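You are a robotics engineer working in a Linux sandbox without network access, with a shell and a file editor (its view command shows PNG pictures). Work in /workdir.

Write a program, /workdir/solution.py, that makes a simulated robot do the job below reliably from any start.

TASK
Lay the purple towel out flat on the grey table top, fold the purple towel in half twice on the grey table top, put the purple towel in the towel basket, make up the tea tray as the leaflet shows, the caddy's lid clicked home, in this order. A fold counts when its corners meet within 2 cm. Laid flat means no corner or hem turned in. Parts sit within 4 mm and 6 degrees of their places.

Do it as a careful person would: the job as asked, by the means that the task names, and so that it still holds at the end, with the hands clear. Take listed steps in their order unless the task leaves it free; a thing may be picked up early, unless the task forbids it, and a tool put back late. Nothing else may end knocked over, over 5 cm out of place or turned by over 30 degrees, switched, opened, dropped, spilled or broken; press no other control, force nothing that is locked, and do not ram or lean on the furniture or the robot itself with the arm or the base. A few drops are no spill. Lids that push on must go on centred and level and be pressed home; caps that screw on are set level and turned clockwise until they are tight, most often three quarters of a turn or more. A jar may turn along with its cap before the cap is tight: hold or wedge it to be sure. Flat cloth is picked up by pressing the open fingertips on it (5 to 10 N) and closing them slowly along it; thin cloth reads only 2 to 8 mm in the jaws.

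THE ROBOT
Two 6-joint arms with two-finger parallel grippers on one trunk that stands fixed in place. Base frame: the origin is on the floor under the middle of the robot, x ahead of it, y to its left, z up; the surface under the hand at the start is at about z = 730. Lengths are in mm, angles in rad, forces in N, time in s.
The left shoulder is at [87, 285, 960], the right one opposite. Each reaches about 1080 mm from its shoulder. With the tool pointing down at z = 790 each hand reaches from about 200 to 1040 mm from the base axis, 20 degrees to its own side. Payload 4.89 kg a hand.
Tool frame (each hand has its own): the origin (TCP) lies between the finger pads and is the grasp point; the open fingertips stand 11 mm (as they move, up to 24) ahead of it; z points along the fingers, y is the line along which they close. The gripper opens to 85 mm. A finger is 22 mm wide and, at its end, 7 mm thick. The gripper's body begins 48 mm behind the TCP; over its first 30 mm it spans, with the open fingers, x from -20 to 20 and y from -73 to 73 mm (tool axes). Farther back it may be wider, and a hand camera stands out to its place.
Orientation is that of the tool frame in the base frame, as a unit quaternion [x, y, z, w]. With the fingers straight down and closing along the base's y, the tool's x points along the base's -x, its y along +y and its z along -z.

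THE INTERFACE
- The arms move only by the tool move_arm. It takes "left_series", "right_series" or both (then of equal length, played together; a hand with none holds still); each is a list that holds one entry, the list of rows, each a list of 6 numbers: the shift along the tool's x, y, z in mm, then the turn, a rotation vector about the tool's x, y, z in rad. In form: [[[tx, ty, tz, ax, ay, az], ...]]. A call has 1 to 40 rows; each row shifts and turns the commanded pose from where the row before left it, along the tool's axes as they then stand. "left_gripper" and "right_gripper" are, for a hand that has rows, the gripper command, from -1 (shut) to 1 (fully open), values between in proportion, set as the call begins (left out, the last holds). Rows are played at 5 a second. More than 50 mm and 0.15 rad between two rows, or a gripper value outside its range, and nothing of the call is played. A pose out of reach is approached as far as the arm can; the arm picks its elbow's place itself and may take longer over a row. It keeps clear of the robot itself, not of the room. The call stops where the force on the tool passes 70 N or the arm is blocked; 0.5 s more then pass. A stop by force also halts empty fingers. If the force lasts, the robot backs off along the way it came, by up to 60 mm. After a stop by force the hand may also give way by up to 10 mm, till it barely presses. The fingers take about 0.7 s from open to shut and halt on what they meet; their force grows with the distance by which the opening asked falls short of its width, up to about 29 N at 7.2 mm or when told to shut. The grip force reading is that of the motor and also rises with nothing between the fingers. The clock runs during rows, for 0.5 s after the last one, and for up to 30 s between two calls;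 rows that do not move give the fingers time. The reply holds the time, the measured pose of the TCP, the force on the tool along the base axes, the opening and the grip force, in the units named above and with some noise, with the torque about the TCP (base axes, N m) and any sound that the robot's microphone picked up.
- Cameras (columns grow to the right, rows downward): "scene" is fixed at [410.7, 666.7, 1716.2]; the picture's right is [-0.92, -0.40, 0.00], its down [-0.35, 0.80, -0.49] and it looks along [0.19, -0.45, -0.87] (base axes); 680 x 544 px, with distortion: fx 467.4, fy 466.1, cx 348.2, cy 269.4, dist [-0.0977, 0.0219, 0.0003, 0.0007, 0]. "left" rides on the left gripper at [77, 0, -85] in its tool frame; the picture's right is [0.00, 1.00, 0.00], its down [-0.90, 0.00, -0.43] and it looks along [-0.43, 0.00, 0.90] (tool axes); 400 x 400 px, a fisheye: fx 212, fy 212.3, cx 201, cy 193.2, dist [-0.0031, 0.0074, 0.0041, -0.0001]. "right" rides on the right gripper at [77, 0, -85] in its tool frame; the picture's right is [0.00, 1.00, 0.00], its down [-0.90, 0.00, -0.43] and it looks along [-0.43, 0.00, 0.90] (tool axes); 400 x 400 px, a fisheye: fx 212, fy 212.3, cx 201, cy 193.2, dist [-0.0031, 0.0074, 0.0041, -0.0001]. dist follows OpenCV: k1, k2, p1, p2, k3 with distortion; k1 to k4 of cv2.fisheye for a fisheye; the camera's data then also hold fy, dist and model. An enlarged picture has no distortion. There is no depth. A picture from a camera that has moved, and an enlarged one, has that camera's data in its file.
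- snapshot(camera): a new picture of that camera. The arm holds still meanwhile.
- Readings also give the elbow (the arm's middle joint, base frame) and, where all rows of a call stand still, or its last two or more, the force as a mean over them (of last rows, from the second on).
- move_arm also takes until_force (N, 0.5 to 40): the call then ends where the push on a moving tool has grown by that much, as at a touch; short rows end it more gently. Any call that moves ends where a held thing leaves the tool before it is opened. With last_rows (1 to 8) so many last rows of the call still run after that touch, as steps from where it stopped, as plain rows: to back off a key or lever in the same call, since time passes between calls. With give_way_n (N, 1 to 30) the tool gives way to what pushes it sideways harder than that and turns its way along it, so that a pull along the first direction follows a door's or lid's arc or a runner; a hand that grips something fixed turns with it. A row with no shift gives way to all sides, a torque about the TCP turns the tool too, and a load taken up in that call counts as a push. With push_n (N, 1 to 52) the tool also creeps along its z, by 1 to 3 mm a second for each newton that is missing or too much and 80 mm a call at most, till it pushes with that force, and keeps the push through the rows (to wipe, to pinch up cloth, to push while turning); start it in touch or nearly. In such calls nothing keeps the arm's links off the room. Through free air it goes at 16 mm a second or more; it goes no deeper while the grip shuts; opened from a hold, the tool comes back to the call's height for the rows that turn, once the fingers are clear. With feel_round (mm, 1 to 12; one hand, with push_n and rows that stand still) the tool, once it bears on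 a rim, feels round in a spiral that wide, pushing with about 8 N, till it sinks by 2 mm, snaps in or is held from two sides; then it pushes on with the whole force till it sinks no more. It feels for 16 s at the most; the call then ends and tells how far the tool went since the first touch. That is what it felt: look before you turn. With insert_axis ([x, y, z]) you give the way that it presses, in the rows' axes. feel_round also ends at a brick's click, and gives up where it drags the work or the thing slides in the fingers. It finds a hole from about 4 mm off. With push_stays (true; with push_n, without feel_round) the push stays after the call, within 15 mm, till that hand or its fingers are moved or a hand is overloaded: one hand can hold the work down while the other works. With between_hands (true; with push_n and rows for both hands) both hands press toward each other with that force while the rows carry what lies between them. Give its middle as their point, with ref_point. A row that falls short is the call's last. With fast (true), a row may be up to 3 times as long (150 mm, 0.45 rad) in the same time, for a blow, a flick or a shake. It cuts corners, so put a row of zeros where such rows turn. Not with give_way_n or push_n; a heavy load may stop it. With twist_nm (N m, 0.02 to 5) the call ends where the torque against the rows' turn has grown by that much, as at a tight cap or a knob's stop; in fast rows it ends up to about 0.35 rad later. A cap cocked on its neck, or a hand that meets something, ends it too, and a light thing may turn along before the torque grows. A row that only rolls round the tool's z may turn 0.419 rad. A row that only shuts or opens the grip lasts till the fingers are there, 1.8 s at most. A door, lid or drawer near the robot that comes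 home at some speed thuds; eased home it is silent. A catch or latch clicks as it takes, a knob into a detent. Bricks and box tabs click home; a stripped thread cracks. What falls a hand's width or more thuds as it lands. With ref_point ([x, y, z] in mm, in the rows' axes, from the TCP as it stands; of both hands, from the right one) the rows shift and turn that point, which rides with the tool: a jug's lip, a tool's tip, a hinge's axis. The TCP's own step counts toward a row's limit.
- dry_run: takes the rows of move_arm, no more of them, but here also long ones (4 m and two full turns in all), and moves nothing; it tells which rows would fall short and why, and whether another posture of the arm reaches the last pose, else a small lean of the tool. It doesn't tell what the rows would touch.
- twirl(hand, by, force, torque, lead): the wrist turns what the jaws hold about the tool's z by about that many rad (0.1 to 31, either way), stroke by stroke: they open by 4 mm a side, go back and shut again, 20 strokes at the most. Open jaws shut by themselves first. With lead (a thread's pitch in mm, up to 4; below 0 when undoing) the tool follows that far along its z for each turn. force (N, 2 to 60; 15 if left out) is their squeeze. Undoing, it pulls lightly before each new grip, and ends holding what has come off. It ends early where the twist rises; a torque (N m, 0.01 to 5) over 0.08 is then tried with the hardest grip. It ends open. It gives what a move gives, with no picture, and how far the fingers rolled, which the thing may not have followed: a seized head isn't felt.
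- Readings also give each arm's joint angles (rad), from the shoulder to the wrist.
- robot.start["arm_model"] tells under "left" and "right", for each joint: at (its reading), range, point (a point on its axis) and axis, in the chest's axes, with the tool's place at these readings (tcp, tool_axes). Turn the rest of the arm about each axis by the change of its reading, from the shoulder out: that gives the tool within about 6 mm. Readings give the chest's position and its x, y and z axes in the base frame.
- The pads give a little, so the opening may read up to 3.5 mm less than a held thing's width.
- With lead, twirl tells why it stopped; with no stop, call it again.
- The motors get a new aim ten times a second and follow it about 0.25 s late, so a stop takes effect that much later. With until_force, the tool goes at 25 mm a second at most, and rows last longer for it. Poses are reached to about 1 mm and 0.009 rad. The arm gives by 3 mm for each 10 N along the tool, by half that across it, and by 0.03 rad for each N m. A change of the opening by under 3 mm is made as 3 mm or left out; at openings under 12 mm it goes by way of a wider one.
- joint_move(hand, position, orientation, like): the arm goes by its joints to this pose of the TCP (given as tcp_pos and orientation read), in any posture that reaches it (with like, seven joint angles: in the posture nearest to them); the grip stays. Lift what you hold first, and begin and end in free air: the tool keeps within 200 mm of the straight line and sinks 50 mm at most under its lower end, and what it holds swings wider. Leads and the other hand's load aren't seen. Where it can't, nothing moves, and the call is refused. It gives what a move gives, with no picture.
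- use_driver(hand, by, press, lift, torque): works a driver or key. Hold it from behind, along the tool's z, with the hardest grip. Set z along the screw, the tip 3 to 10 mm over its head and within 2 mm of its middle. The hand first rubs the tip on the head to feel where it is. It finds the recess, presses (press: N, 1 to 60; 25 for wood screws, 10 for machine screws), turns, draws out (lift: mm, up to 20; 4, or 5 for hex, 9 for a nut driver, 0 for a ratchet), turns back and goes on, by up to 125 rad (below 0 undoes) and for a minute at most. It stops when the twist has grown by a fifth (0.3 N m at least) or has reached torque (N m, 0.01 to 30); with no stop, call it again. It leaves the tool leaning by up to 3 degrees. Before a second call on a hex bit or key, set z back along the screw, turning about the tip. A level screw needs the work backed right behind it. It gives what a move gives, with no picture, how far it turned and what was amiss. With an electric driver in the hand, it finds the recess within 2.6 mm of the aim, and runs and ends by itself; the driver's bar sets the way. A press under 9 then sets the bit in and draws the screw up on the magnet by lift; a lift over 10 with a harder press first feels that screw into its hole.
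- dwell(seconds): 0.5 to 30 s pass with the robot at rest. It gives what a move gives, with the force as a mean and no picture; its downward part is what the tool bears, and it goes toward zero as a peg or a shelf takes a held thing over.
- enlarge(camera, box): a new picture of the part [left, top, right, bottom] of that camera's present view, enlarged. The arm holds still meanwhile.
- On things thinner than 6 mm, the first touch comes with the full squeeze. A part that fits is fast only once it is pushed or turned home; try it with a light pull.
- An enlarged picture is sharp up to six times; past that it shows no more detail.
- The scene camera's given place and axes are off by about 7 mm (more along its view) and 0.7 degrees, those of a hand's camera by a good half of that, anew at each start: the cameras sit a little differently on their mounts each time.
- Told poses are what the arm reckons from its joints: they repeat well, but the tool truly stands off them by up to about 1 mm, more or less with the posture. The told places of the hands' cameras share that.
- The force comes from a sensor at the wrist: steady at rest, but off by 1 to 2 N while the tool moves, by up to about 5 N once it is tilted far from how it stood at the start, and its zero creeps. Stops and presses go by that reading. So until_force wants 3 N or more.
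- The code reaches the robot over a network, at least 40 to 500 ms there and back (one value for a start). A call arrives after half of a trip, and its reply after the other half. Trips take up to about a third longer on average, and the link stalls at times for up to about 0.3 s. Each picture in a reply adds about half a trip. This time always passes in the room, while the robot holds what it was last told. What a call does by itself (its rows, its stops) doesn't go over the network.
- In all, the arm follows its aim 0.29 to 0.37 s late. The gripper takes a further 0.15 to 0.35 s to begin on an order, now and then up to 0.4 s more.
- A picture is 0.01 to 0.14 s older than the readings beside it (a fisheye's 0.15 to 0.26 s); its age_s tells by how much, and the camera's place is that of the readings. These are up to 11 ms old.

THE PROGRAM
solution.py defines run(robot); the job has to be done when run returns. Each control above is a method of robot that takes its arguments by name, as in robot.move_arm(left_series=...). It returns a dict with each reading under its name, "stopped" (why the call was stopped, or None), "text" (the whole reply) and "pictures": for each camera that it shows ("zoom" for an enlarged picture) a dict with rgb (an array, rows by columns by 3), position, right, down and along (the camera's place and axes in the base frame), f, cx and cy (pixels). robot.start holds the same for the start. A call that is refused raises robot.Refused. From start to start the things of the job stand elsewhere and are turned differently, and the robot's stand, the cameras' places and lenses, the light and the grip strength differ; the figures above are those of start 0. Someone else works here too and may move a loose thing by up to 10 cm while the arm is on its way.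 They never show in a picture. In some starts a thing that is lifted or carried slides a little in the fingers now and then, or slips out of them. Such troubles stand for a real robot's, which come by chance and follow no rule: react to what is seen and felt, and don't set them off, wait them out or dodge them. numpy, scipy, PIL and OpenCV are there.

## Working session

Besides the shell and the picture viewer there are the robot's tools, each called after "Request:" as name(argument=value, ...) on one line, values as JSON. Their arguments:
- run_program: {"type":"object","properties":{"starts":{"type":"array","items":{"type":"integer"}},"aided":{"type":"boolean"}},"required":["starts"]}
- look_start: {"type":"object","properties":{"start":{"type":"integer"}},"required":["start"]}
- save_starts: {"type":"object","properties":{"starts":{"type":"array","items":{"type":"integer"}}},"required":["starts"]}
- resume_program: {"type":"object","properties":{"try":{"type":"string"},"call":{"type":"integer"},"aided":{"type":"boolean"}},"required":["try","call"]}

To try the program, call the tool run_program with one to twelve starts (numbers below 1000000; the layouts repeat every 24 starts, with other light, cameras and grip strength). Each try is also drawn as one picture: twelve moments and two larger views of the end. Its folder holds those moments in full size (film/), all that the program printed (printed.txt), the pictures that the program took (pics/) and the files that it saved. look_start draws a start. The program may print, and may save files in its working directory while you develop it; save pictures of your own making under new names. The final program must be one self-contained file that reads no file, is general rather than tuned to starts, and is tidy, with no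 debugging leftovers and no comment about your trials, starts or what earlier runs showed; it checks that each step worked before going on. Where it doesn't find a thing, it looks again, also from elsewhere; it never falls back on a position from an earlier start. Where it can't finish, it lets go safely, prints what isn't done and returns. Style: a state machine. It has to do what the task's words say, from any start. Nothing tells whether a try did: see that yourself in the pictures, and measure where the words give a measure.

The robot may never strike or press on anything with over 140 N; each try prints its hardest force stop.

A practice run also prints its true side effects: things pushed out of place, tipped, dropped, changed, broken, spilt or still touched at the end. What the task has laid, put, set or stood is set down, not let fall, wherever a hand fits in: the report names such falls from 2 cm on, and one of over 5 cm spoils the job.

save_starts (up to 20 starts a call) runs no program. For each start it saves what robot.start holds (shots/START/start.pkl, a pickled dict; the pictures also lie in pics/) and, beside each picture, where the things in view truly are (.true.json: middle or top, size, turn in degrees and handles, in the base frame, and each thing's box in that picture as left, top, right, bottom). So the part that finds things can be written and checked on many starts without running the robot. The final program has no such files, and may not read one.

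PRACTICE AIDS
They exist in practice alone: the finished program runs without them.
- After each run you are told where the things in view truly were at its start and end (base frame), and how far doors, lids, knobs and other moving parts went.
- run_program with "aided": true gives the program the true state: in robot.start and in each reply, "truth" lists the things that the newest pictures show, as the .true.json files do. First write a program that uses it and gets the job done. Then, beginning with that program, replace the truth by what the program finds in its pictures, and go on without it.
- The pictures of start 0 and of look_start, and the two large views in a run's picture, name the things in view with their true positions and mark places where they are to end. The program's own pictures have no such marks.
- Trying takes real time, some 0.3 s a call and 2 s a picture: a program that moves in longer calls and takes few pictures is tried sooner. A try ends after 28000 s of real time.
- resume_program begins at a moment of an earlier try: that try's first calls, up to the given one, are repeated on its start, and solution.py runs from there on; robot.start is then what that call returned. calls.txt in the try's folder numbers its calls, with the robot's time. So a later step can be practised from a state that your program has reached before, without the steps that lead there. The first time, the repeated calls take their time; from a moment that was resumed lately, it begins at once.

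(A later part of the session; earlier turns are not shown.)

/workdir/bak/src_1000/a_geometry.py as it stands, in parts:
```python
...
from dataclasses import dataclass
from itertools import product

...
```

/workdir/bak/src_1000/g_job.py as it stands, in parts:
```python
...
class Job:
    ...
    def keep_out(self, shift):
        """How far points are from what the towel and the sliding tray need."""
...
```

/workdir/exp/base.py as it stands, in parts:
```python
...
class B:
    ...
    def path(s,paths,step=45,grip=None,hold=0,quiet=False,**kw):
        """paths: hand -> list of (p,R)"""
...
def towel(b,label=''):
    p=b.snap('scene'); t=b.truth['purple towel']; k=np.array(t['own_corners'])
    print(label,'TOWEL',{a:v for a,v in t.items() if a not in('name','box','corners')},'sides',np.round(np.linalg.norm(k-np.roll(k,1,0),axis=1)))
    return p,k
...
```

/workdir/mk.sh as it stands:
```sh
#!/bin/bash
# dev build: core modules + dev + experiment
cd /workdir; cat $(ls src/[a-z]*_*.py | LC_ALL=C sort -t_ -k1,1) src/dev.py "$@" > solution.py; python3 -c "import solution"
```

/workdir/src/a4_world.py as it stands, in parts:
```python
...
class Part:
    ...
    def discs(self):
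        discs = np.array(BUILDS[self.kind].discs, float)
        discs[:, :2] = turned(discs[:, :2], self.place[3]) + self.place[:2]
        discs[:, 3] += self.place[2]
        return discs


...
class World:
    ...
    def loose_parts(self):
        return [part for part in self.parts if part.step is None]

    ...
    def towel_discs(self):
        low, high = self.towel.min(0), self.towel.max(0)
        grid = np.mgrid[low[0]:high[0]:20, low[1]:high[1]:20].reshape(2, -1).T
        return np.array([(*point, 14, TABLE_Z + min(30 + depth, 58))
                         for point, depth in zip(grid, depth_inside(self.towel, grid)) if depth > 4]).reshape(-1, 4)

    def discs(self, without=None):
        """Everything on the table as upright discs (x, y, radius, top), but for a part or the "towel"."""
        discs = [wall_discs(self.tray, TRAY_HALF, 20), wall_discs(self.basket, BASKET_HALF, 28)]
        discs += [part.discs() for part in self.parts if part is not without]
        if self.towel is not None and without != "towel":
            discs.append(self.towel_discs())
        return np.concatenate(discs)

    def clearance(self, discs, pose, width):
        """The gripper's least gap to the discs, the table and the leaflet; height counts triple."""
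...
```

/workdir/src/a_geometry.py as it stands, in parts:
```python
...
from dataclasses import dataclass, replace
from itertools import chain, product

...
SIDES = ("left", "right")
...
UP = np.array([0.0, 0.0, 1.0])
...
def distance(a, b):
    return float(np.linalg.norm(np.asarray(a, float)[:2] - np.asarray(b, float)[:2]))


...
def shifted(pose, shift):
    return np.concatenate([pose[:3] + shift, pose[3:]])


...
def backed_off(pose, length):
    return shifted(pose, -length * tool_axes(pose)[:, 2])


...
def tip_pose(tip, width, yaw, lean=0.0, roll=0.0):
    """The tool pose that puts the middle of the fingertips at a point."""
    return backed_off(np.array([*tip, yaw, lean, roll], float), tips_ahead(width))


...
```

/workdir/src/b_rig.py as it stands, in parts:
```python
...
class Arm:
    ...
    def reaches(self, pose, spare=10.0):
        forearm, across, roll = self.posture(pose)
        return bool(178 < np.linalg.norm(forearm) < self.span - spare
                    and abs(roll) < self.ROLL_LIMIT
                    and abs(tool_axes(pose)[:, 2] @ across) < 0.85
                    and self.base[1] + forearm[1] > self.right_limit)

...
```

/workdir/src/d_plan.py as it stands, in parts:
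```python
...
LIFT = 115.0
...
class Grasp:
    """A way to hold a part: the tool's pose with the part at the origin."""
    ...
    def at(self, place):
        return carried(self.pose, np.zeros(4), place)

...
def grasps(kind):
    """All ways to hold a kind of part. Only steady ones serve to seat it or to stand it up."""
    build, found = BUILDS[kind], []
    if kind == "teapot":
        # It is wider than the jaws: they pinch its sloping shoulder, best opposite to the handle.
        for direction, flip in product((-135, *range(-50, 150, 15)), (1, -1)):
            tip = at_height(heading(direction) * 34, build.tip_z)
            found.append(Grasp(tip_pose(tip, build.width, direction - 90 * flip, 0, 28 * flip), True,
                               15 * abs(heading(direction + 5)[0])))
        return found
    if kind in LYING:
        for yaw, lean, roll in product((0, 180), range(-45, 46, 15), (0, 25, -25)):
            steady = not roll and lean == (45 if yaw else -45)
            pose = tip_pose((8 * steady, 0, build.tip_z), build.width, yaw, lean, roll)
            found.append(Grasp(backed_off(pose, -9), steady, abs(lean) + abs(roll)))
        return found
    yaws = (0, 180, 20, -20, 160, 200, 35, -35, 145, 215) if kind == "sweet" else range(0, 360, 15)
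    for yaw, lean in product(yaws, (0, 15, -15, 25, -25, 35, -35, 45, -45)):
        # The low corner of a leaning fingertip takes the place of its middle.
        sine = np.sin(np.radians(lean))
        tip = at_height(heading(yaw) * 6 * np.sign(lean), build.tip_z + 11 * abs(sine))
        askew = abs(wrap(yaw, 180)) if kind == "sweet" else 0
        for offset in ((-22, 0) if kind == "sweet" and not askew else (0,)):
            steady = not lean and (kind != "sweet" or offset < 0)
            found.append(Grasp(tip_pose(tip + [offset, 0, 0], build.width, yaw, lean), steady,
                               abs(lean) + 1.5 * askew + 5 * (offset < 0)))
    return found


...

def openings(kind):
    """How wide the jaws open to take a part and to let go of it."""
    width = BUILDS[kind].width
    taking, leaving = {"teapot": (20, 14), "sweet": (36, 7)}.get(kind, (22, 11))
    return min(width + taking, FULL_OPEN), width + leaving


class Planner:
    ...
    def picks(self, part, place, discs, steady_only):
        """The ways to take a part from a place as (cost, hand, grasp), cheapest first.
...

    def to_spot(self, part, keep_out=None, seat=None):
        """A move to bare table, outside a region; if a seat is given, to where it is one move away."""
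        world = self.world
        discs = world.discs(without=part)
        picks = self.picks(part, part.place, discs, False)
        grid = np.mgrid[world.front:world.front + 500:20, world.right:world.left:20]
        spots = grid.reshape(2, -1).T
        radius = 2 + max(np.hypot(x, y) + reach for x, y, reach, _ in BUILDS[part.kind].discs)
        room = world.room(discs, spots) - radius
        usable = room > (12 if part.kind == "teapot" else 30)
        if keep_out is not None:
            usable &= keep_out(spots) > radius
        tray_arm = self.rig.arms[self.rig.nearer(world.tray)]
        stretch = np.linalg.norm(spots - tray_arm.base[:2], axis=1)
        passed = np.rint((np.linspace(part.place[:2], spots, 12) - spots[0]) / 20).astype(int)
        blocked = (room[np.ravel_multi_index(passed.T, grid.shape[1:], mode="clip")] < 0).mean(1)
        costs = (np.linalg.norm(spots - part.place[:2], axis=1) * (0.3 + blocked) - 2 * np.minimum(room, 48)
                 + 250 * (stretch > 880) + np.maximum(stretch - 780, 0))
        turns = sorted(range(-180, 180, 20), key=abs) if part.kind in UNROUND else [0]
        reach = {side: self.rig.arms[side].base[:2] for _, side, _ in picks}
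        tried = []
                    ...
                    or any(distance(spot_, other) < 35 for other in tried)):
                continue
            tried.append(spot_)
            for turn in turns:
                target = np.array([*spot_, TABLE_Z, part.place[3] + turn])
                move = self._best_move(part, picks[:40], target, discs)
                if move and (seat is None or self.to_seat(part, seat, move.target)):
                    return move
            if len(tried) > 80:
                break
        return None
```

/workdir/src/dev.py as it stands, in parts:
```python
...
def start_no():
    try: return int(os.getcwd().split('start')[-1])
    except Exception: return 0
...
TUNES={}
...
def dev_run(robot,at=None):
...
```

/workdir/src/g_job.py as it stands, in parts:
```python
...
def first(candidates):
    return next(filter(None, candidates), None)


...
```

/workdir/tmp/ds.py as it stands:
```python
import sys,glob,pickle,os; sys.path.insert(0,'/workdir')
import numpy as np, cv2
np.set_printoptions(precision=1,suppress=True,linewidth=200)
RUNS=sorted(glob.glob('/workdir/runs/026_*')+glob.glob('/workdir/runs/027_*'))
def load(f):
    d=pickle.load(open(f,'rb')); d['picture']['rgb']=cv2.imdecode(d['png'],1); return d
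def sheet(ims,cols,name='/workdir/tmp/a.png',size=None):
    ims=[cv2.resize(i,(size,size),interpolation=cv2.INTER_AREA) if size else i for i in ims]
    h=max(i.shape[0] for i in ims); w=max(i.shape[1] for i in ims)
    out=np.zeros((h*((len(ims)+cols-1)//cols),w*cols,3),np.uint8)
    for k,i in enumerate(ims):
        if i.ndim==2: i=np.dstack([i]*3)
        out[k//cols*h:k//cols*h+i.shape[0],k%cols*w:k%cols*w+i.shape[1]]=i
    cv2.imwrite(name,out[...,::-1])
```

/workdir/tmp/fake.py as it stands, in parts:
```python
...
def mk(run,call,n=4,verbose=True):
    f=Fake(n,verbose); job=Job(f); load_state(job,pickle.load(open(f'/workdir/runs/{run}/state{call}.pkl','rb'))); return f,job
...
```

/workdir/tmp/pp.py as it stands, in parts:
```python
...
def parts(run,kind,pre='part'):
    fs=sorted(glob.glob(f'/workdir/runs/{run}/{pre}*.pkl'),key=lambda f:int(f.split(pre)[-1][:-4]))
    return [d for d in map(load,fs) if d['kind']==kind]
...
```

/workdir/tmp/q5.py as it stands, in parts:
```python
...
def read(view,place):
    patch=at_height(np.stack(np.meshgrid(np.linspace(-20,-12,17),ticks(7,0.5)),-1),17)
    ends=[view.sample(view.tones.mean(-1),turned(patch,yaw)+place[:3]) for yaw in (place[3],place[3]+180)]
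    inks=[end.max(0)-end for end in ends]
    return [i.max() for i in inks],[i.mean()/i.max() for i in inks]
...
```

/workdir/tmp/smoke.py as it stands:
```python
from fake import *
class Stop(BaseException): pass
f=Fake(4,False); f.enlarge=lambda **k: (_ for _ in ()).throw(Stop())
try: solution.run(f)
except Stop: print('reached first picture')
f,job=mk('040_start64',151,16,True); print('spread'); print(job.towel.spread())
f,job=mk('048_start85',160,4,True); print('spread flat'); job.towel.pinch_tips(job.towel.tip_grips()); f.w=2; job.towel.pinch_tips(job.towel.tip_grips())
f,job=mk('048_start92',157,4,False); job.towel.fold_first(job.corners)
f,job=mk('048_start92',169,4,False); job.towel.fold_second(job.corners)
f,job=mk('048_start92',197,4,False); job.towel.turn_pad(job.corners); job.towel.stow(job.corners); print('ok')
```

```bash
cd /workdir; cat src/g_job.py src/dev.py; cat tmp/smoke2.py
```

```text
# ----------------------------------------------------------------------- job

class Job:
    """The state machine: each state does one step, checks it and names the next state."""

    MOST_VISITS = {"survey": 16, "make_room": 40, "spread": 14, "turn_pad": 6, "assemble": 45, "recover": 30}

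    def __init__(self, robot):
        self.rig, self.world = Rig(robot), World()
        self.surveyor = Surveyor(self.rig, self.world)
        self.planner = Planner(self.rig, self.world)
        self.mover = Mover(self.rig, self.world)
        self.towel = Towel(self.rig, self.world)
        self.failures = (Trouble, robot.Refused, ArithmeticError, LookupError, ValueError, cv2.error)
        self.corners = None
        self.tray_home = None
        self.stowed = False

    def run(self, state="survey"):
        visits = Counter()
        while state:
            visits[state] += 1
            if visits[state] > self.MOST_VISITS.get(state, 60):
                print(f"Giving up: too many tries at '{state}'.")
                break
            STATE(self, state)
            try:
                state = getattr(self, state)()
            except Replan as reason:
                print(f"Planning anew: {reason}.")
            except self.failures as reason:
                print(f"Trouble in '{state}': {reason}.")
                NOTE("TROUBLE", state, reason, TRACE(reason))
                state = "recover"
        self.finish()

    # States

    def survey(self):
        missing = self.surveyor.survey()
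        NOTE("missing", missing)
        if self.stowed:
            return "return_tray"
        if "towel" in missing:
            raise Trouble("the towel was not found")
        return "make_room"

    def make_room(self):
        """Clear the folding place, one part at a time, and slide the tray aside if need be."""
        world, towel = self.world, self.towel
        towel.look(towel.middle())
        towel.zone, shift = self.choose_folding_place()
        NOTE("zone", towel.zone, shift)

        hand = towel.landing()[-1]

        def gap(points):
            return np.min([box_gap(points, towel.zone, 0, np.full(2, TOWEL_SIDE / 2)) - 48,
                           -depth_inside(world.towel, points[:, :2]) - 35, self.tray_lane(points, shift),
                           segment_gap(points, hand, backed_off(hand, 150)) - 50], 0)

        self.clear(gap)
        if shift:
            self.surveyor.measure_tray()
            if self.tray_home is None:
                self.tray_home = world.tray
            self.mover.slide_tray(shift)
            self.surveyor.measure_tray()
        return self.judge_towel(towel.middle())

    def judge_towel(self, centre):
        """Look at the towel and name the state that it needs next."""
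        view = self.towel.look(centre)
        self.corners = self.towel.corners()
        tidy = self.corners is not None and self.towel.tidy(view, self.corners)
        if JUDGED(self, tidy):
            return "return_tray"
        if self.corners is not None and self.towel.pleated(self.corners):
            return "stroke"
        if not tidy:
            return "spread"
        if self.towel.in_basket():
            self.stowed = True
            return "return_tray"
        if self.towel.folds < 2:
            return ("fold_first", "fold_second")[self.towel.folds]
        inward = self.towel.open_corner(self.corners)[1]
        return "stow" if abs(bearing(inward) - Towel.PAD_BEARING) < 20 else "turn_pad"

    def spread(self):
        return self.judge_towel(self.towel.spread())

    def stroke(self):
        self.towel.stroke(self.corners)
        return self.judge_towel(self.corners.mean(0))

    def fold_first(self):
        self.towel.fold_first(self.corners)
        return self.judge_towel(self.corners.T @ [3, 3, 1, 1] / 8)

    def fold_second(self):
        self.towel.fold_second(self.corners)
        return self.judge_towel(self.corners.T @ [3, 1, 1, 3] / 8)

    def turn_pad(self):
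        return self.judge_towel(self.towel.turn_pad(self.corners))

    def stow(self):
        self.world.basket = self.surveyor.measure("basket", self.world.basket)
        self.towel.stow(self.corners)
        return self.judge_towel(self.world.basket[:2])

    def return_tray(self):
        world = self.world
        self.surveyor.measure_tray()
        if self.tray_home is not None:
            shift = self.tray_home[1] - world.tray[1]
            if abs(shift) > 12:
                self.clear(lambda points: self.tray_lane(points, shift))
                self.mover.slide_tray(shift)
                return "return_tray"
            self.tray_home = None
        return "assemble"

    def assemble(self):
        """Make one move toward the leaflet's next step."""
        world, planner = self.world, self.planner
        step = next((step for step in LEAFLET if not world.seated(step)), None)
        if step is None:
            return "inspect"
        seat = world.seat(step)
        parts = sorted((part for part in world.loose_parts() if upright(part.kind) == step.kind),
                       key=lambda part: distance(part.place, seat))
        if not parts:
            raise Trouble(f"the {step.kind} was not found")
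        self.clear(lambda points: box_gap(points, world.tray, world.tray[3], TRAY_HALF - 12))
        move = first(planner.to_seat(part, seat) for part in parts)
        if move and move.part.kind in LYING:
            NOTE("stand up", move.part.kind, move.part.place, move.side, move.grasp.at(move.part.place))
            self.mover.stand_up(move)
            return "assemble"
        if move:
            NOTE("seat", move.part.kind, move.part.place, move.side, move.grasp.at(move.part.place), move.target)
            self.mover.seat(move, step)
            move.part.step = step
            self.surveyor.measure_tray()
            self.surveyor.check_seat(move.part)
            return "assemble"
        neighbours = sorted((other for other in world.loose_parts() if other not in parts),
                            key=lambda other: distance(other.place, parts[0].place))
        move = first(chain((planner.to_spot(part, seat=seat) for part in parts),
                           (planner.to_spot(other, lambda points: np.linalg.norm(points - parts[0].place[:2], axis=1) - 150)
                            for other in neighbours[:2])))
        if move is None:
            raise Trouble(f"the {step.kind} cannot be reached")
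        NOTE("relay", move.part.kind, move.part.place, move.side, move.grasp.at(move.part.place), move.target)
        self.mover.park(move)
        return "assemble"

    def inspect(self):
        """A last look at the finished tray."""
        if not all(map(self.world.seated, LEAFLET)):
            return "assemble"
        self.surveyor.measure_tray()
        for part in self.world.top_parts():
            self.surveyor.check_seat(part)
        return None

    def recover(self):
        """Put down whatever is held and take the hands out, so that the table can be read anew."""
        for step in (self.towel.lay_down, self.mover.put_back, self.rig.withdraw):
            try:
                step()
            except self.failures as reason:
                print(f"Trouble while recovering: {reason}.")
        self.towel.holders, self.mover.holding = [], None
        return "survey"

    def finish(self):
        self.recover()
        try:
            self.rig.rest(*SIDES)
        except self.failures as reason:
            print(f"The hands did not reach their rest: {reason}.")
        undone = ["the towel"] * (not self.stowed) + [step.kind for step in LEAFLET if not self.world.seated(step)]
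        print("Not done: " + ", ".join(undone) + "." if undone else "The job is done.")

    # Helpers

    def choose_folding_place(self):
        """Where the towel will lie flat, and how far the tray has to make room for it."""
        world, half = self.world, np.full(2, TOWEL_SIDE / 2)
        x = world.front + Towel.NEAR_HEM + half[0]
        tray, basket = wall_discs(world.tray, TRAY_HALF, 20), wall_discs(world.basket, BASKET_HALF, 28)
        away = np.sign(world.tray[1] - world.basket[1])
        choices = []
        for shift, y in product(away * np.arange(0, 200, 10), np.arange(world.right + 200, world.left - 200, 5)):
            zone = np.array([x, y])
            spare = min(box_gap(tray[:, :2] + [0, shift], zone, 0, half).min() - 22,
                        box_gap(basket, zone, 0, half).min() - 42)
            if spare > -12 and all(self.rig.arms[side].reaches(np.array([x + half[0], y + sign * half[1], 760, 0, 0, 0]))
                                  for side, sign in zip(SIDES, (1, -1))):
                crowd = sum(box_gap(part.place, zone, 0, half) < 78 for part in world.loose_parts())
                choices.append((100 * (shift != 0) + abs(shift) + 12 * crowd - 3 * min(spare, 12) - 10 * min(spare, 0), y, shift))
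        if not choices:
            raise Trouble("there is no room to spread the towel")
        _, y, shift = min(choices)
        return np.array([x, y]), shift

    def tray_lane(self, points, shift):
        """How far points are from what the tray and the hand need to slide by a shift."""
        tray = self.world.tray
        if not shift:
            return np.full(len(points), np.inf)
        gaps = [box_gap(points, tray[:2] + [0, shift * share], tray[3], TRAY_HALF) - 12 for share in (0.5, 1)]
        hand = tray[:2] + [0, shift + np.sign(shift) * 120]
        return np.min([*gaps, np.linalg.norm(points[:, :2] - hand, axis=1) - 60], 0)

    def clear(self, gap):
        """Park the loose parts that reach into a region, given by the distance from it."""
        for _ in range(len(LEAFLET) + 1):
            in_the_way = [part for part in self.world.loose_parts() if (gap(part.discs()) < part.discs()[:, 2]).any()]
            if not in_the_way:
                return
            move = first(self.planner.to_spot(part, lambda points: gap(points) - 8)
                         for part in sorted(in_the_way, key=lambda part: -part.place[1]))
            if move is None:
                break
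            NOTE("park", move.part.kind, move.part.place, move.side, move.grasp.at(move.part.place), move.target)
            self.mover.park(move)
        raise Trouble(f"the {in_the_way[0].kind} cannot be moved out of the way")


def first(candidates):
    return next(filter(None, candidates), None)


def run(robot):
    Job(robot).run()
# ======================= DEV ONLY =======================
import json, os, pickle, time, sys
def start_no():
    try: return int(os.getcwd().split('start')[-1])
    except Exception: return 0
LOG=open('log.txt','a') if 'runs' in os.getcwd() else sys.stdout
def log(*a):
    np.set_printoptions(precision=1,suppress=True,linewidth=200)
    print(*a,file=LOG,flush=True)
class Spy:
    """wraps robot: logs calls, keeps truth"""
    def __init__(s,robot):
        s.robot=robot; s.start=robot.start; s.Refused=robot.Refused; s.truth={}; s.n=s.n0=0; s.note(robot.start); s.t0=time.time()
    def note(s,r):
        L=r.get('truth') or []
        for n in {t['name'] for t in L}:
            new=[t for t in L if t['name']==n]
            if n=='celadon cup' and len(new)==1 and n in s.truth:
                old=sorted(s.truth[n],key=lambda t:distance(t['centre'],new[0]['centre']))
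                if len(old)==2: new=new+old[1:]
                elif distance(old[0]['centre'],new[0]['centre'])>50: new=new+old
            s.truth[n]=new
    def __getattr__(s,name):
        f=getattr(s.robot,name)
        def g(**k):
            r=f(**k); s.n+=1; s.note(r); s.last=r
            if name=='move_arm':
                for h in SIDES:
                    if h+'_series' in k:
                        p=pose_from(r[h+'_tcp_pos'],Rotation.from_quat(r[h+'_orientation']).as_matrix())
                        log(f"   #{s.n} {r['clock']} {h[0]} {np.round(p,1).tolist()} F{r[h+'_contact_force']} w{r[h+'_grip_width']} g{r[h+'_grip_force']} j{r[h+'_joint angles'][6]*57.3:.0f}",{a:b for a,b in k.items() if not a.endswith(('series','gripper'))} or '',(r['stopped'] or '')[:90],[l[:300] for l in r['text'].split('\n') if l.split(':')[0] not in r] or '')
            else: log(f'   #{s.n} {name} {k}')
            return r
        return g
def keep(name,view,**extra):
    with open(name+'.pkl','wb') as f: pickle.dump(dict(picture={k:v for k,v in view.picture.items() if k!='rgb'},png=cv2.imencode('.png',view.rgb)[1],**extra),f)
def NOTE(*a): log('  *',*[round(float(x),2) if isinstance(x,(float,np.floating)) else x for x in a])
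NAMES={'teapot':'clay teapot','strainer':'tea strainer','teapot lid':'clay teapot lid','caddy':'copper caddy','inner lid':'inner caddy lid','outer lid':'outer caddy lid','cup':'celadon cup','sweet':'wrapped sweet','tray':'lacquer tea tray','basket':'towel basket'}
def true_place(spy,kind,near):
    L=spy.truth.get(NAMES[upright(kind)])
    if not L: return None
    t=min(L,key=lambda t:distance(t['centre'],near)); c=np.array(t['centre'][:2],float)
    if kind=='teapot': c-=turned([-10,-21.5],t['yaw'])
    return np.array([*c,t['foot_top_z'][0],t['yaw'],t['tilt']])
KN=[0]
def KEEP(view,outline): KN[0]+=1; keep(f'towel{KN[0]}',view,outline=outline,grey=view.grey,position=view.position,axes=view.axes)
TUNES={}
def TUNE(k,v): return TUNES.get(k,v)
def towel_truth(spy,label):
    t=spy.truth['purple towel'][0]; k=np.array(t['own_corners']); log('TOWEL',label,k.astype(int).tolist(),t['lies_open'],t['top_z']); return k
def world_errors(spy,world):
    for kind,p in [('tray',world.tray),('basket',world.basket)]+[(q.kind,q.place) for q in world.parts]:
        t=true_place(spy,kind,p)
        if t is not None: log('  err',kind,p,t[:2]-p[:2],round(wrap(t[3]-p[3],90 if kind=='basket' else 360),1) if kind in('tray','basket','teapot','sweet') else '')
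def dump_state(job,name='state.pkl'):
    w=job.world; d={k:v for k,v in vars(w).items() if k!='parts'}
    d['parts']=[(p.kind,p.place,None if p.step is None else [i for i,s in enumerate(LEAFLET) if s is p.step][0]) for p in w.parts]
    pickle.dump((d,job.rig.mounts,job.rig.greys,job.towel.zone,job.tray_home,job.towel.folds,job.stowed,job.corners,[job.towel.loose_corner]),open(name,'wb'))
def load_state(job,state):
    d,job.rig.mounts,job.rig.greys,job.towel.zone,job.tray_home,job.towel.folds,job.stowed,job.corners=state[:8]; job.towel.loose_corner=(state[8] or [None])[0] if len(state)>8 else None
    vars(job.world).update(d); job.world.parts=[Part(k,np.array(p),None if i is None else LEAFLET[i]) for k,p,i in d['parts']]
    job.rig.arms['right'].right_limit=job.world.right+30; job.surveyor.calibrated=set(SIDES)

SPY=[None]
def spread_of(k): return max(distance(a,b) for a in k for b in k)
def STATE(job,state):
    spy=SPY[0]
    if spy.n-spy.n0>TUNE('calls',750): raise RuntimeError('dev call limit')
    log(f'=== {state} call {spy.n} real {time.time()-spy.t0:.0f}')
    if job.world.tray is not None:
        try: dump_state(job,f'state{spy.n}.pkl')
        except Exception as e: log('dump',e)
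def JUDGED(job,tidy):
    spy=SPY[0]
    if 'purple towel' in spy.truth:
        t=spy.truth['purple towel'][0]; k=np.array(t['own_corners'])
        log('TOWEL folds',job.towel.folds,'ok' if tidy else 'BAD','spread %.0f'%spread_of(k),k.astype(int).tolist(),t['lies_open'],t['top_z'])
    if tidy and not job.towel.folds and not job.towel.pleated(job.corners) and job.towel.spreads<TUNE('respread',0): job.towel.spread(); return JUDGE_AGAIN(job)
    if not tidy and TUNE('skip',0) and (job.towel.spreads>=TUNE('skip',0) or job.towel.overhang()<40):
        log('SKIP towel'); job.stowed=True; return True
def KEEP_PART(view,part,seat,found):
    KN[0]+=1; spy=SPY[0]; t=true_place(spy,part.kind,seat); tt=true_place(spy,'tray',seat)
    keep(f'part{KN[0]}',view,kind=part.kind,seat=seat,found=found,true=t,grey=view.grey,position=view.position,axes=view.axes)
    if t is not None and tt is not None:
        s=local_point(tt[:4],(*part.step.seat,0)); log('PART',part.kind,'true off',t[:2]-s[:2],'z',t[2],'yaw',round(wrap(t[3]-tt[3]),1),'tilt',t[4],'tray err',tt[:2]-SPY[1].world.tray[:2])
def resumed(robot):
    spy=Spy(robot); spy.n=spy.n0=CALL0
    pics={h:spy.snapshot(camera=h)['pictures'][h] for h in SIDES}
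    r=spy.move_arm(left_series=[[[0.]*6]],right_series=[[[0.]*6]])
    spy.start={**r,'pictures':pics,'arm_model':MODEL}
    job=Job(spy); SPY[:]=[spy,job]; load_state(job,SAVED); return spy,job
def dev_run(robot,at=None):
    import traceback
    if at: spy,job=resumed(robot)
    else: spy=Spy(robot); job=Job(spy); SPY[:]=[spy,job]
    job.MOST_VISITS={**job.MOST_VISITS,'survey':TUNE('surveys',5)}
    if TUNE('only','')=='tray': job.stowed=True
    if TUNE('only','')=='towel': job.return_tray=lambda: None
    try: job.run(*([at] if at else []))
    except Exception: log(traceback.format_exc()); print(traceback.format_exc())
    log('real',time.time()-spy.t0)
def KEEP_FAIL(view,kind,place):
    KN[0]+=1; keep(f'fail{KN[0]}',view,kind=kind,place=place,grey=view.grey,position=view.position,axes=view.axes); log('saved fail',KN[0])
def TRUE_OFF(kind,expected,pose):
    t=true_place(SPY[0],kind,expected)
    return '' if t is None else ('true',turned(t[:3]-expected[:3],-pose[3]),'tilt',t[4])

def shot(spy,side,name,target=None,radius=60):
    rig=SPY[1].rig
    v=rig.picture(side,np.array(target,float),radius); cv2.imwrite(name+'.png',np.ascontiguousarray(v.rgb[...,::-1])); return v
def rel(spy,label):
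    t=spy.truth['purple towel'][0]; k=np.array(t['own_corners'])
    log('CORNERS',label,'spread %.0f'%spread_of(k),k[0].astype(int).tolist(),(k[1:]-k[0]).astype(int).tolist(),t['lies_open'],t['top_z'],'mid',t['centre']); return k
def peek(spy,label):
    spy.snapshot(camera='scene'); return rel(spy,label)
def watch(side,target,az,dist,elev):
    rig=SPY[1].rig
    cam=np.array(target,float)-dist*np.array([*(heading(az)*np.cos(np.radians(elev))),-np.sin(np.radians(elev))])
    pose=np.array([*cam,az,90-elev-25.5,0]); pose=shifted(pose,-tool_axes(pose)@CAMERA_ON_TOOL)
    log('watch',pose,rig.arms[side].reaches(pose)); rig.travel({side:pose},grip=85,wait=3)
def TRACE(e):
    import traceback
    return '' if isinstance(e,Trouble) else 'UNEXPECTED '+traceback.format_exc()

def JUDGE_AGAIN(job):
    t=job.towel; view=t.look(t.zone); job.corners=t.corners(); tidy=job.corners is not None and t.tidy(view,job.corners); return JUDGED(job,tidy)
from fake import *
import time
# planning for lying cups and missed parts
f,job=mk('060_start143',134 if os.path.exists('/workdir/runs/060_start143/state134.pkl') else max(int(x.split('state')[-1][:-4]) for x in glob.glob('/workdir/runs/060_start143/state*.pkl')),23 if os.path.exists('/workdir/shots/23') else 4,False)
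w=job.world; print(w.front,w.tray,[(p.kind,p.place[:2].round().tolist()) for p in w.parts])
for place in ([888,13,730,267],[888,13,730,90],[888,13,730,0],[888,13,730,180],[1000,-20,730,90]):
    p=Part('lying cup',np.array(place,float)); w.parts.append(p); seat=w.seat(LEAFLET[6]); t=time.time()
    m=job.planner.to_seat(p,seat); print(place,'direct',m and (m.side,m.grasp.at(p.place),m.grasp.stood_up(p.kind).at(p.place),m.grasp.opening))
    if not m: m=job.planner.to_spot(p,seat=seat); print('   relay',m and (m.side,m.grasp.at(p.place),m.target))
    print('   %.1f s'%(time.time()-t)); w.parts.remove(p)
for p in w.parts:
    t=time.time(); m=job.planner.to_spot(p); print(p.kind,m and (m.side,m.grasp.opening,m.target),'%.1f'%(time.time()-t))
```

```bash
cd /workdir/tmp && cat fake.py && time python3 smoke2.py 2>&1 | tail -30; ls ../runs | tail -50; nproc
```

```text
from ds import *
from solution import *
import solution, time
class Fake:
    Refused=RuntimeError
    def __init__(s,n=4,verbose=True):
        s.start=pickle.load(open(f'/workdir/shots/{n}/start.pkl','rb')); s.r={k:v for k,v in s.start.items() if k!='pictures'}; s.r['text']=''; s.r['stopped']=None; s.verbose=verbose; s.w=5
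    def move_arm(s,**k):
        for h in SIDES:
            if h+'_series' in k:
                p=np.array(s.r[h+'_tcp_pos'],float); R=Rotation.from_quat(s.r[h+'_orientation'])
                for row in k[h+'_series'][0]:
                    assert np.linalg.norm(row[:3])<=50 and np.linalg.norm(row[3:])<=0.15,row
                    p=p+R.apply(row[:3]); R=R*Rotation.from_rotvec(row[3:])
                s.r[h+'_tcp_pos']=p; s.r[h+'_orientation']=R.as_quat()
                if h+'_gripper' in k: s.r[h+'_grip_width']=max(s.w,(k[h+'_gripper']+1)*42.5)
                if s.verbose: print('  ',h[0],pose_from(p,R.as_matrix()),len(k[h+'_series'][0]),round(s.r[h+'_grip_width']),{a:b for a,b in k.items() if not a.endswith(('series','gripper'))})
        return dict(s.r)
def mk(run,call,n=4,verbose=True):
    f=Fake(n,verbose); job=Job(f); load_state(job,pickle.load(open(f'/workdir/runs/{run}/state{call}.pkl','rb'))); return f,job
if __name__=='__main__':
    for V in (dict(splay=45),dict(hem=True,splay=45,press=0)):
        solution.TUNES.clear(); solution.TUNES.update(V)
        f,job=mk('040_start64',151,16); print('spread',V); job.towel.spread()
    f,job=mk('040_start64',179,16); print('fold2'); job.towel.fold_second(job.corners)
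    f,job=mk('040_start64',199,16); T=job.towel; T.last_held=[job.corners[0]]; print('turn'); g=T.turn_pad(job.corners)
    k=g+turned(job.corners-job.corners.mean(0),55); print('stow'); T.stow(k)
534.0 [662.5 444.9 730.  -90. ] [('inner lid', [654.0, 647.0]), ('strainer', [833.0, 468.0]), ('caddy', [600.0, -280.0]), ('sweet', [889.0, 175.0]), ('outer lid', [642.0, -161.0]), ('teapot', [932.0, 571.0]), ('teapot lid', [901.0, 371.0]), ('cup', [978.0, 120.0])]
[888, 13, 730, 267] direct None
   relay ('right', array([887.9,  10.4, 765.7, 447. ,  15. ,   0. ]), array([634., -53., 730., 247.]))
   0.2 s
[888, 13, 730, 90] direct None
   relay ('left', array([888. ,  15.6, 765.7, 270. ,  15. ,   0. ]), array([634., -53., 730.,  90.]))
   0.1 s
[888, 13, 730, 0] direct None
   relay ('left', array([885.4,  13. , 765.7,   0. ,  15. ,   0. ]), array([634., -53., 730., -20.]))
   0.1 s
[888, 13, 730, 180] direct None
   relay ('right', array([885.4,  13. , 765.7, 360. ,  15. ,   0. ]), array([634., -53., 730., 180.]))
   0.1 s
[1000, -20, 730, 90] direct None
   relay None
   0.1 s
inner lid ('left', 34.9, array([654., 647., 730.,   0.])) 0.3
strainer ('left', 84, array([834., 467., 730.,   0.])) 0.3
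caddy ('right', 80, array([ 594., -253.,  730.,    0.])) 0.3
sweet None 0.2
outer lid ('right', 78.7, array([ 614., -133.,  730.,    0.])) 0.4
teapot ('left', 25.7, array([854. , 667. , 730. ,  32.5])) 0.0
teapot lid ('left', 37.6, array([834., 347., 730.,   0.])) 0.2
cup ('left', 77, array([834., 307., 730.,  20.])) 0.1
041_start49
042_start49
043_start49
044_start49
045_start49
046_start49
047_start49
048_start78
048_start81
048_start82
048_start83
048_start84
048_start85
048_start86
048_start87
048_start89
048_start90
048_start91
048_start92
049_start0
050_start100
050_start103
050_start104
050_start112
050_start117
050_start119
050_start97
050_start98
051_start97
053_start97
054_start92
055_start92
056_start92
057_start92
058_start92
060_start120
060_start121
060_start122
060_start123
060_start124
060_start125
060_start127
060_start128
060_start136
060_start141
060_start142
060_start143
061_start127
062_start127
063_start127
2
real	0m2.983s
user	0m3.096s
sys	0m0.076s
```

```bash
cd /workdir/tmp && cat > s3.py <<'E'
from fake import *
import time
print(sorted(int(x.split('state')[-1][:-4]) for x in glob.glob('/workdir/runs/060_start143/state*.pkl')))
f,job=mk('060_start143',134 if os.path.exists('/workdir/runs/060_start143/state134.pkl') else max(int(x.split('state')[-1][:-4]) for x in glob.glob('/workdir/runs/060_start143/state*.pkl')),23 if os.path.exists('/workdir/shots/23') else 4,False)
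w=job.world
p=[p for p in w.parts if p.kind=='sweet'][0]; print(p.place, w.towel.min(0), w.towel.max(0))
d=w.discs(without=p)
pk=job.planner.picks(p,p.place,d,False); print(len(pk))
for c,s,g in pk[:10]: print(round(c),s,g.at(p.place),g.opening)
for s in SIDES:
  for g in grasps('sweet'):
    pose=g.at(p.place); a=job.rig.arms[s]
    if a.reaches(pose): print(s,pose.round(),a.reaches(shifted(pose,UP*LIFT)),a.reaches(backed_off(pose,LIFT)),round(w.clearance(d,pose,56),1),round(w.clearance(d,pose,27),1))
E
python3 s3.py | head -60; grep -v "^   #" ../runs/060_start143/log.txt | cut -c1-200 | head -70
```

```text
[49, 75, 77, 119, 138, 180, 182, 224, 226, 268, 270]
[889.1 175.2 730.   94.7] [637.8  -1.5] [862.8 231. ]
0
left [891. 153. 762.  95.   0.   0.] True True -3.3 1.2
left [889. 175. 762.  95.   0.   0.] True True -8.5 -9.9
left [891. 153. 765.  95.  15.   0.] True False -3.3 1.6
left [889. 175. 765.  95.  15.   0.] True False -11.7 -10.1
left [891. 153. 765.  95. -15.   0.] True True -3.4 -3.7
left [889. 175. 765.  95. -15.   0.] True True -12.0 -9.9
left [889. 171. 765.  95.  25.   0.] False False -11.2 -9.5
left [891. 157. 765.  95. -25.   0.] True True -3.9 -8.8
left [889. 179. 765.  95. -25.   0.] True True -12.0 -10.0
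left [890. 161. 765.  95. -35.   0.] True True -5.0 -8.7
left [889. 183. 765.  95. -35.   0.] True True -12.0 -10.2
left [890. 164. 763.  95. -45.   0.] True True -4.5 -8.5
left [888. 186. 763.  95. -45.   0.] True True -11.9 -10.2
left [891. 153. 762. 275.   0.   0.] True True -3.3 1.2
left [889. 175. 762. 275.   0.   0.] True True -8.5 -9.9
left [891. 153. 765. 275.  15.   0.] True True -3.4 -3.7
left [889. 175. 765. 275.  15.   0.] True True -12.0 -9.9
left [891. 153. 765. 275. -15.   0.] True False -3.3 1.6
left [889. 175. 765. 275. -15.   0.] True False -11.7 -10.1
left [891. 157. 765. 275.  25.   0.] True True -3.9 -8.8
left [889. 179. 765. 275.  25.   0.] True True -12.0 -10.0
left [889. 171. 765. 275. -25.   0.] False False -11.2 -9.5
left [890. 161. 765. 275.  35.   0.] True True -5.0 -8.7
left [889. 183. 765. 275.  35.   0.] True True -12.0 -10.2
left [890. 164. 763. 275.  45.   0.] True True -4.5 -8.5
left [888. 186. 763. 275.  45.   0.] True True -11.9 -10.2
left [889. 175. 762. 115.   0.   0.] True True -8.5 -5.8
left [889. 175. 765. 115.  15.   0.] False False -12.0 -9.8
left [889. 175. 765. 115. -15.   0.] True True -6.8 -7.7
left [888. 179. 765. 115. -25.   0.] True True -10.7 -11.3
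left [886. 182. 765. 115. -35.   0.] True True -10.9 -11.4
left [885. 185. 763. 115. -45.   0.] True True -10.5 -13.4
left [889. 175. 762.  75.   0.   0.] True True -8.5 -9.3
left [889. 175. 765.  75.  15.   0.] True True -11.7 -10.0
left [889. 175. 765.  75. -15.   0.] True True -11.8 -10.2
left [888. 171. 765.  75.  25.   0.] True True -11.6 -11.0
left [890. 179. 765.  75. -25.   0.] True True -11.6 -9.9
left [887. 168. 765.  75.  35.   0.] True True -11.7 -10.8
left [891. 182. 765.  75. -35.   0.] True True -11.2 -9.3
left [886. 165. 763.  75.  45.   0.] True True -11.8 -10.5
left [892. 185. 763.  75. -45.   0.] True True -10.7 -9.9
left [889. 175. 762. 255.   0.   0.] True True -8.5 -9.3
left [889. 175. 765. 255.  15.   0.] True True -11.8 -10.2
left [889. 175. 765. 255. -15.   0.] True True -11.7 -10.0
left [890. 179. 765. 255.  25.   0.] True True -11.6 -9.9
left [888. 171. 765. 255. -25.   0.] True True -11.6 -11.0
left [891. 182. 765. 255.  35.   0.] True True -11.2 -9.3
left [887. 168. 765. 255. -35.   0.] True True -11.7 -10.8
left [892. 185. 763. 255.  45.   0.] True True -10.7 -9.9
left [886. 165. 763. 255. -45.   0.] True True -11.8 -10.5
left [889. 175. 762. 295.   0.   0.] True True -8.5 -5.8
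left [889. 175. 765. 295.  15.   0.] True True -6.8 -7.7
left [889. 175. 765. 295. -15.   0.] False False -12.0 -9.8
left [888. 179. 765. 295.  25.   0.] True True -10.7 -11.3
left [886. 182. 765. 295.  35.   0.] True True -10.9 -11.4
left [885. 185. 763. 295.  45.   0.] True True -10.5 -13.4
left [889. 175. 762. 130.   0.   0.] True True -0.4 -2.3
=== survey call 0 real 0
  * leaflet 0.63 [1042.1  225.   730.     1. ]
  * trays [np.float32(0.65), np.float32(0.42)] baskets [np.float32(0.56), np.float32(0.34), np.float32(0.22)]
  * missing []
=== make_room call 49 real 172
  * zone [726. 137.] 0.0
  * park strainer [705.1 257.5 730.    0. ] left [705.1 257.5 781.4   0.    0.    0. ] [834. 467. 730.  10.]
  * way [23, 35, 35, 35, 35, 35, 35, 23, 29, 29, 29, 48, 60]
  * set down strainer -0.1
  * park cup [895.1  15.9 730.    0. ] left [896.2  15.7 787.1 345.   15.    0. ] [814. 627. 730.  40.]
  * way [20, 23, 46, 56, 64, 69, 73, 73, 73, 68, 64, 54, 43, 29, 33, 44, 44, 53, 53, 53, 53, 53, 53, 53, 42, 26, 49, 60]
  * TROUBLE make_room stopped in row 8 (left hand): the held thing left the tool; the commanded pose is now the measured one 
=== recover call 75 real 252
=== survey call 77 real 255
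  * leaflet 0.64 [1042.1  225.   730.     1. ]
  * trays [np.float32(0.64), np.float32(0.45)] baskets [np.float32(0.56), np.float32(0.34), np.float32(0.21)]
  * leaflet 0.49 [1042.2  219.   730.     1. ]
  * trays [np.float32(0.64), np.float32(0.64), np.float32(0.59), np.float32(0.45)] baskets [np.float32(0.56), np.float32(0.56), np.float32(0.45), np.float32(0.34), np.float32(0.26), np.float32(0.21), 
  * missing ['cup']
=== make_room call 119 real 370
  * zone [726. 137.] 0.0
  * park inner lid [660.  -73.6 730.    0. ] left [660.  -73.6 762.7 330.    0.    0. ] [654. 647. 730.  60.]
  * way [20, 20, 21, 44, 61, 71, 73, 73, 73, 73, 73, 73, 66, 60, 51, 29, 25, 35, 35, 35, 35, 25, 20, 20, 20, 20, 20, 25, 35, 35, 35, 35, 35, 27, 49, 60]
  * set down inner lid 0.0
  * TROUBLE make_room the sweet cannot be moved out of the way 
=== recover call 138 real 422
=== survey call 138 real 422
  * leaflet 0.65 [1042.1  225.   730.     1. ]
  * trays [np.float32(0.64), np.float32(0.44)] baskets [np.float32(0.56), np.float32(0.34), np.float32(0.21)]
  * leaflet 0.49 [1042.2  219.   730.     1. ]
  * trays [np.float32(0.64), np.float32(0.64), np.float32(0.59), np.float32(0.44)] baskets [np.float32(0.56), np.float32(0.55), np.float32(0.44), np.float32(0.34), np.float32(0.26), np.float32(0.22), 
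  * missing ['cup']
=== make_room call 180 real 541
  * zone [726. 137.] 0.0
  * TROUBLE make_room the sweet cannot be moved out of the way 
=== recover call 182 real 563
=== survey call 182 real 563
  * leaflet 0.64 [1042.1  225.   730.     1. ]
  * trays [np.float32(0.63), np.float32(0.45)] baskets [np.float32(0.56), np.float32(0.34), np.float32(0.22)]
  * leaflet 0.49 [1042.2  219.   730.     1. ]
  * trays [np.float32(0.64), np.float32(0.63), np.float32(0.59), np.float32(0.45)] baskets [np.float32(0.56), np.float32(0.56), np.float32(0.45), np.float32(0.34), np.float32(0.26), np.float32(0.22), 
  * missing ['cup']
=== make_room call 224 real 679
  * zone [726. 137.] 0.0
  * TROUBLE make_room the sweet cannot be moved out of the way 
=== recover call 226 real 695
=== survey call 226 real 695
  * leaflet 0.64 [1042.1  225.   730.     1. ]
  * trays [np.float32(0.64), np.float32(0.44)] baskets [np.float32(0.56), np.float32(0.34), np.float32(0.22)]
  * leaflet 0.48 [1042.1  225.   730.     1. ]
  * trays [np.float32(0.64), np.float32(0.63), np.float32(0.59), np.float32(0.44)] baskets [np.float32(0.56), np.float32(0.54), np.float32(0.44), np.float32(0.34), np.float32(0.26), np.float32(0.22), 
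  * missing ['cup']
=== make_room call 268 real 802
  * zone [726. 132.] 0.0
  * TROUBLE make_room the sweet cannot be moved out of the way 
=== recover call 270 real 818
real 820.6512408256531
```

```bash
cd /workdir && python3 - <<'E'
import re
def sub(f,a,b):
    s=open(f).read(); assert s.count(a)==1,(f,a,s.count(a)); open(f,'w').write(s.replace(a,b))
sub('src/a4_world.py','''    def discs(self, without=None):
        """Everything on the table as upright discs (x, y, radius, top), but for a part or the "towel"."""
''','''    def discs(self, without=None, towel_give=0):
        """Everything on the table as upright discs (x, y, radius, top), but for a part or the "towel"."""
''')
sub('src/a4_world.py','discs.append(self.towel_discs())','discs.append(self.towel_discs() - [0, 0, towel_give, towel_give / 2])')
sub('src/d_plan.py','''        picks = self.picks(part, part.place, discs, False)
        grid''','''        picks = first(self.picks(part, part.place, world.discs(part, give), False) for give in (0, 15, 35)) or []
        grid''')
sub('src/d_plan.py','''        for yaw, lean, roll in product((0, 180), range(-45, 46, 15), (0, 25, -25)):
            steady = not roll and lean == (45 if yaw else -45)
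            pose = tip_pose((8 * steady, 0, build.tip_z), build.width, yaw, lean, roll)
            found.append(Grasp(backed_off(pose, -9), steady, abs(lean) + abs(roll)))
''','''        for yaw, askew, lean, roll in product((0, 180), (0, 20, -20), range(-45, 46, 15), (0, 25, -25)):
            steady = not (askew or roll) and lean == (45 if yaw else -45)
            pose = tip_pose((8 * steady, 0, build.tip_z), build.width, yaw + askew, lean, roll)
            found.append(Grasp(backed_off(pose, -9), steady, abs(lean) + abs(roll) + 2 * abs(askew)))
''')
sub('src/d_plan.py','''            if len(tried) > 80:
                break
        return None
''','''            if len(tried) > 80:
                break
        return None

    def away_from(self, part, keep_out=anywhere):
        """A move that takes one of a part's nearest neighbours away from it."""
        def gap(points):
            return np.minimum(keep_out(points), np.linalg.norm(points - part.place[:2], axis=1) - 150)

        others = [other for other in self.world.loose_parts() if 0 < distance(other.place, part.place) < 150]
        return first(self.to_spot(other, gap) for other in sorted(others, key=lambda other: distance(other.place, part.place)))
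''')
sub('src/d_plan.py','def to_spot(self, part, keep_out=None, seat=None):','def to_spot(self, part, keep_out=anywhere, seat=None):')
sub('src/d_plan.py','''        usable = room > (12 if part.kind == "teapot" else 30)
        if keep_out is not None:
            usable &= keep_out(spots) > radius
''','''        usable = (room > (12 if part.kind == "teapot" else 30)) & (keep_out(spots) > radius)
''')
sub('src/d_plan.py','''def openings(kind):''','''def first(candidates):
    return next(filter(None, candidates), None)


def anywhere(points):
    """The distance of points from a region that is empty."""
    return np.full(len(points), np.inf)


def openings(kind):''')
sub('src/g_job.py','''def first(candidates):
    return next(filter(None, candidates), None)


''','')
sub('src/g_job.py','''        neighbours = sorted((other for other in world.loose_parts() if other not in parts),
                            key=lambda other: distance(other.place, parts[0].place))
        move = first(chain((planner.to_spot(part, seat=seat) for part in parts),
                           (planner.to_spot(other, lambda points: np.linalg.norm(points - parts[0].place[:2], axis=1) - 150)
                            for other in neighbours[:2])))
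''','''        move = first(planner.to_spot(part, seat=seat) for part in parts) or first(map(planner.away_from, parts))
''')
sub('src/g_job.py','''            move = first(self.planner.to_spot(part, lambda points: gap(points) - 8)
                         for part in sorted(in_the_way, key=lambda part: -part.place[1]))
''','''            in_the_way.sort(key=lambda part: -part.place[1])
            move = first(plan(part, lambda points: gap(points) - 8)
                         for plan in (self.planner.to_spot, self.planner.away_from) for part in in_the_way)
''')
sub('src/g_job.py','''            return np.full(len(points), np.inf)
''','''            return anywhere(points)
''')
sub('src/a_geometry.py','from itertools import chain, product','from itertools import product')
E
./mk.sh exp/full.py; grep -n "chain" solution.py; cd tmp; python3 smoke2.py | tail -14; python3 smoke.py 2>&1 | tail -5
```

```text
[888, 13, 730, 180] direct None
   relay ('right', array([885.4,  13. , 765.7, 360. ,  15. ,   0. ]), array([634., -53., 730., 180.]))
   0.3 s
[1000, -20, 730, 90] direct None
   relay None
   0.3 s
inner lid ('left', 34.9, array([654., 647., 730.,   0.])) 0.3
strainer ('left', 84, array([834., 467., 730.,   0.])) 0.3
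caddy ('right', 80, array([ 594., -253.,  730.,    0.])) 0.4
sweet ('left', 56, array([914. , 267. , 730. ,  94.7])) 0.4
outer lid ('right', 78.7, array([ 614., -133.,  730.,    0.])) 0.5
teapot ('left', 25.7, array([854. , 667. , 730. ,  32.5])) 0.0
teapot lid ('left', 37.6, array([834., 347., 730.,   0.])) 0.3
cup ('left', 77, array([834., 307., 730.,  20.])) 0.2
  * tightened [(5, 0.1)] [(5, 0.1)]
  * tightened [(5, 0.1)] [(5, 0.1)]
  * tightened [(5, 0.0)] [(5, 0.0)]
  * tightened [(5, 0.0)] [(5, 0.0)]
ok
```

```bash
cd /workdir && cat > exp/t64.py <<'E'
def run(robot):
    TUNES.update(surveys=3,skip=4,calls=400,only='towel')
    TUNES['from']=70 if start_no()%2==0 else 18
    dev_run(robot)
E
./mk.sh exp/t64.py
```

```text
(no output)
```

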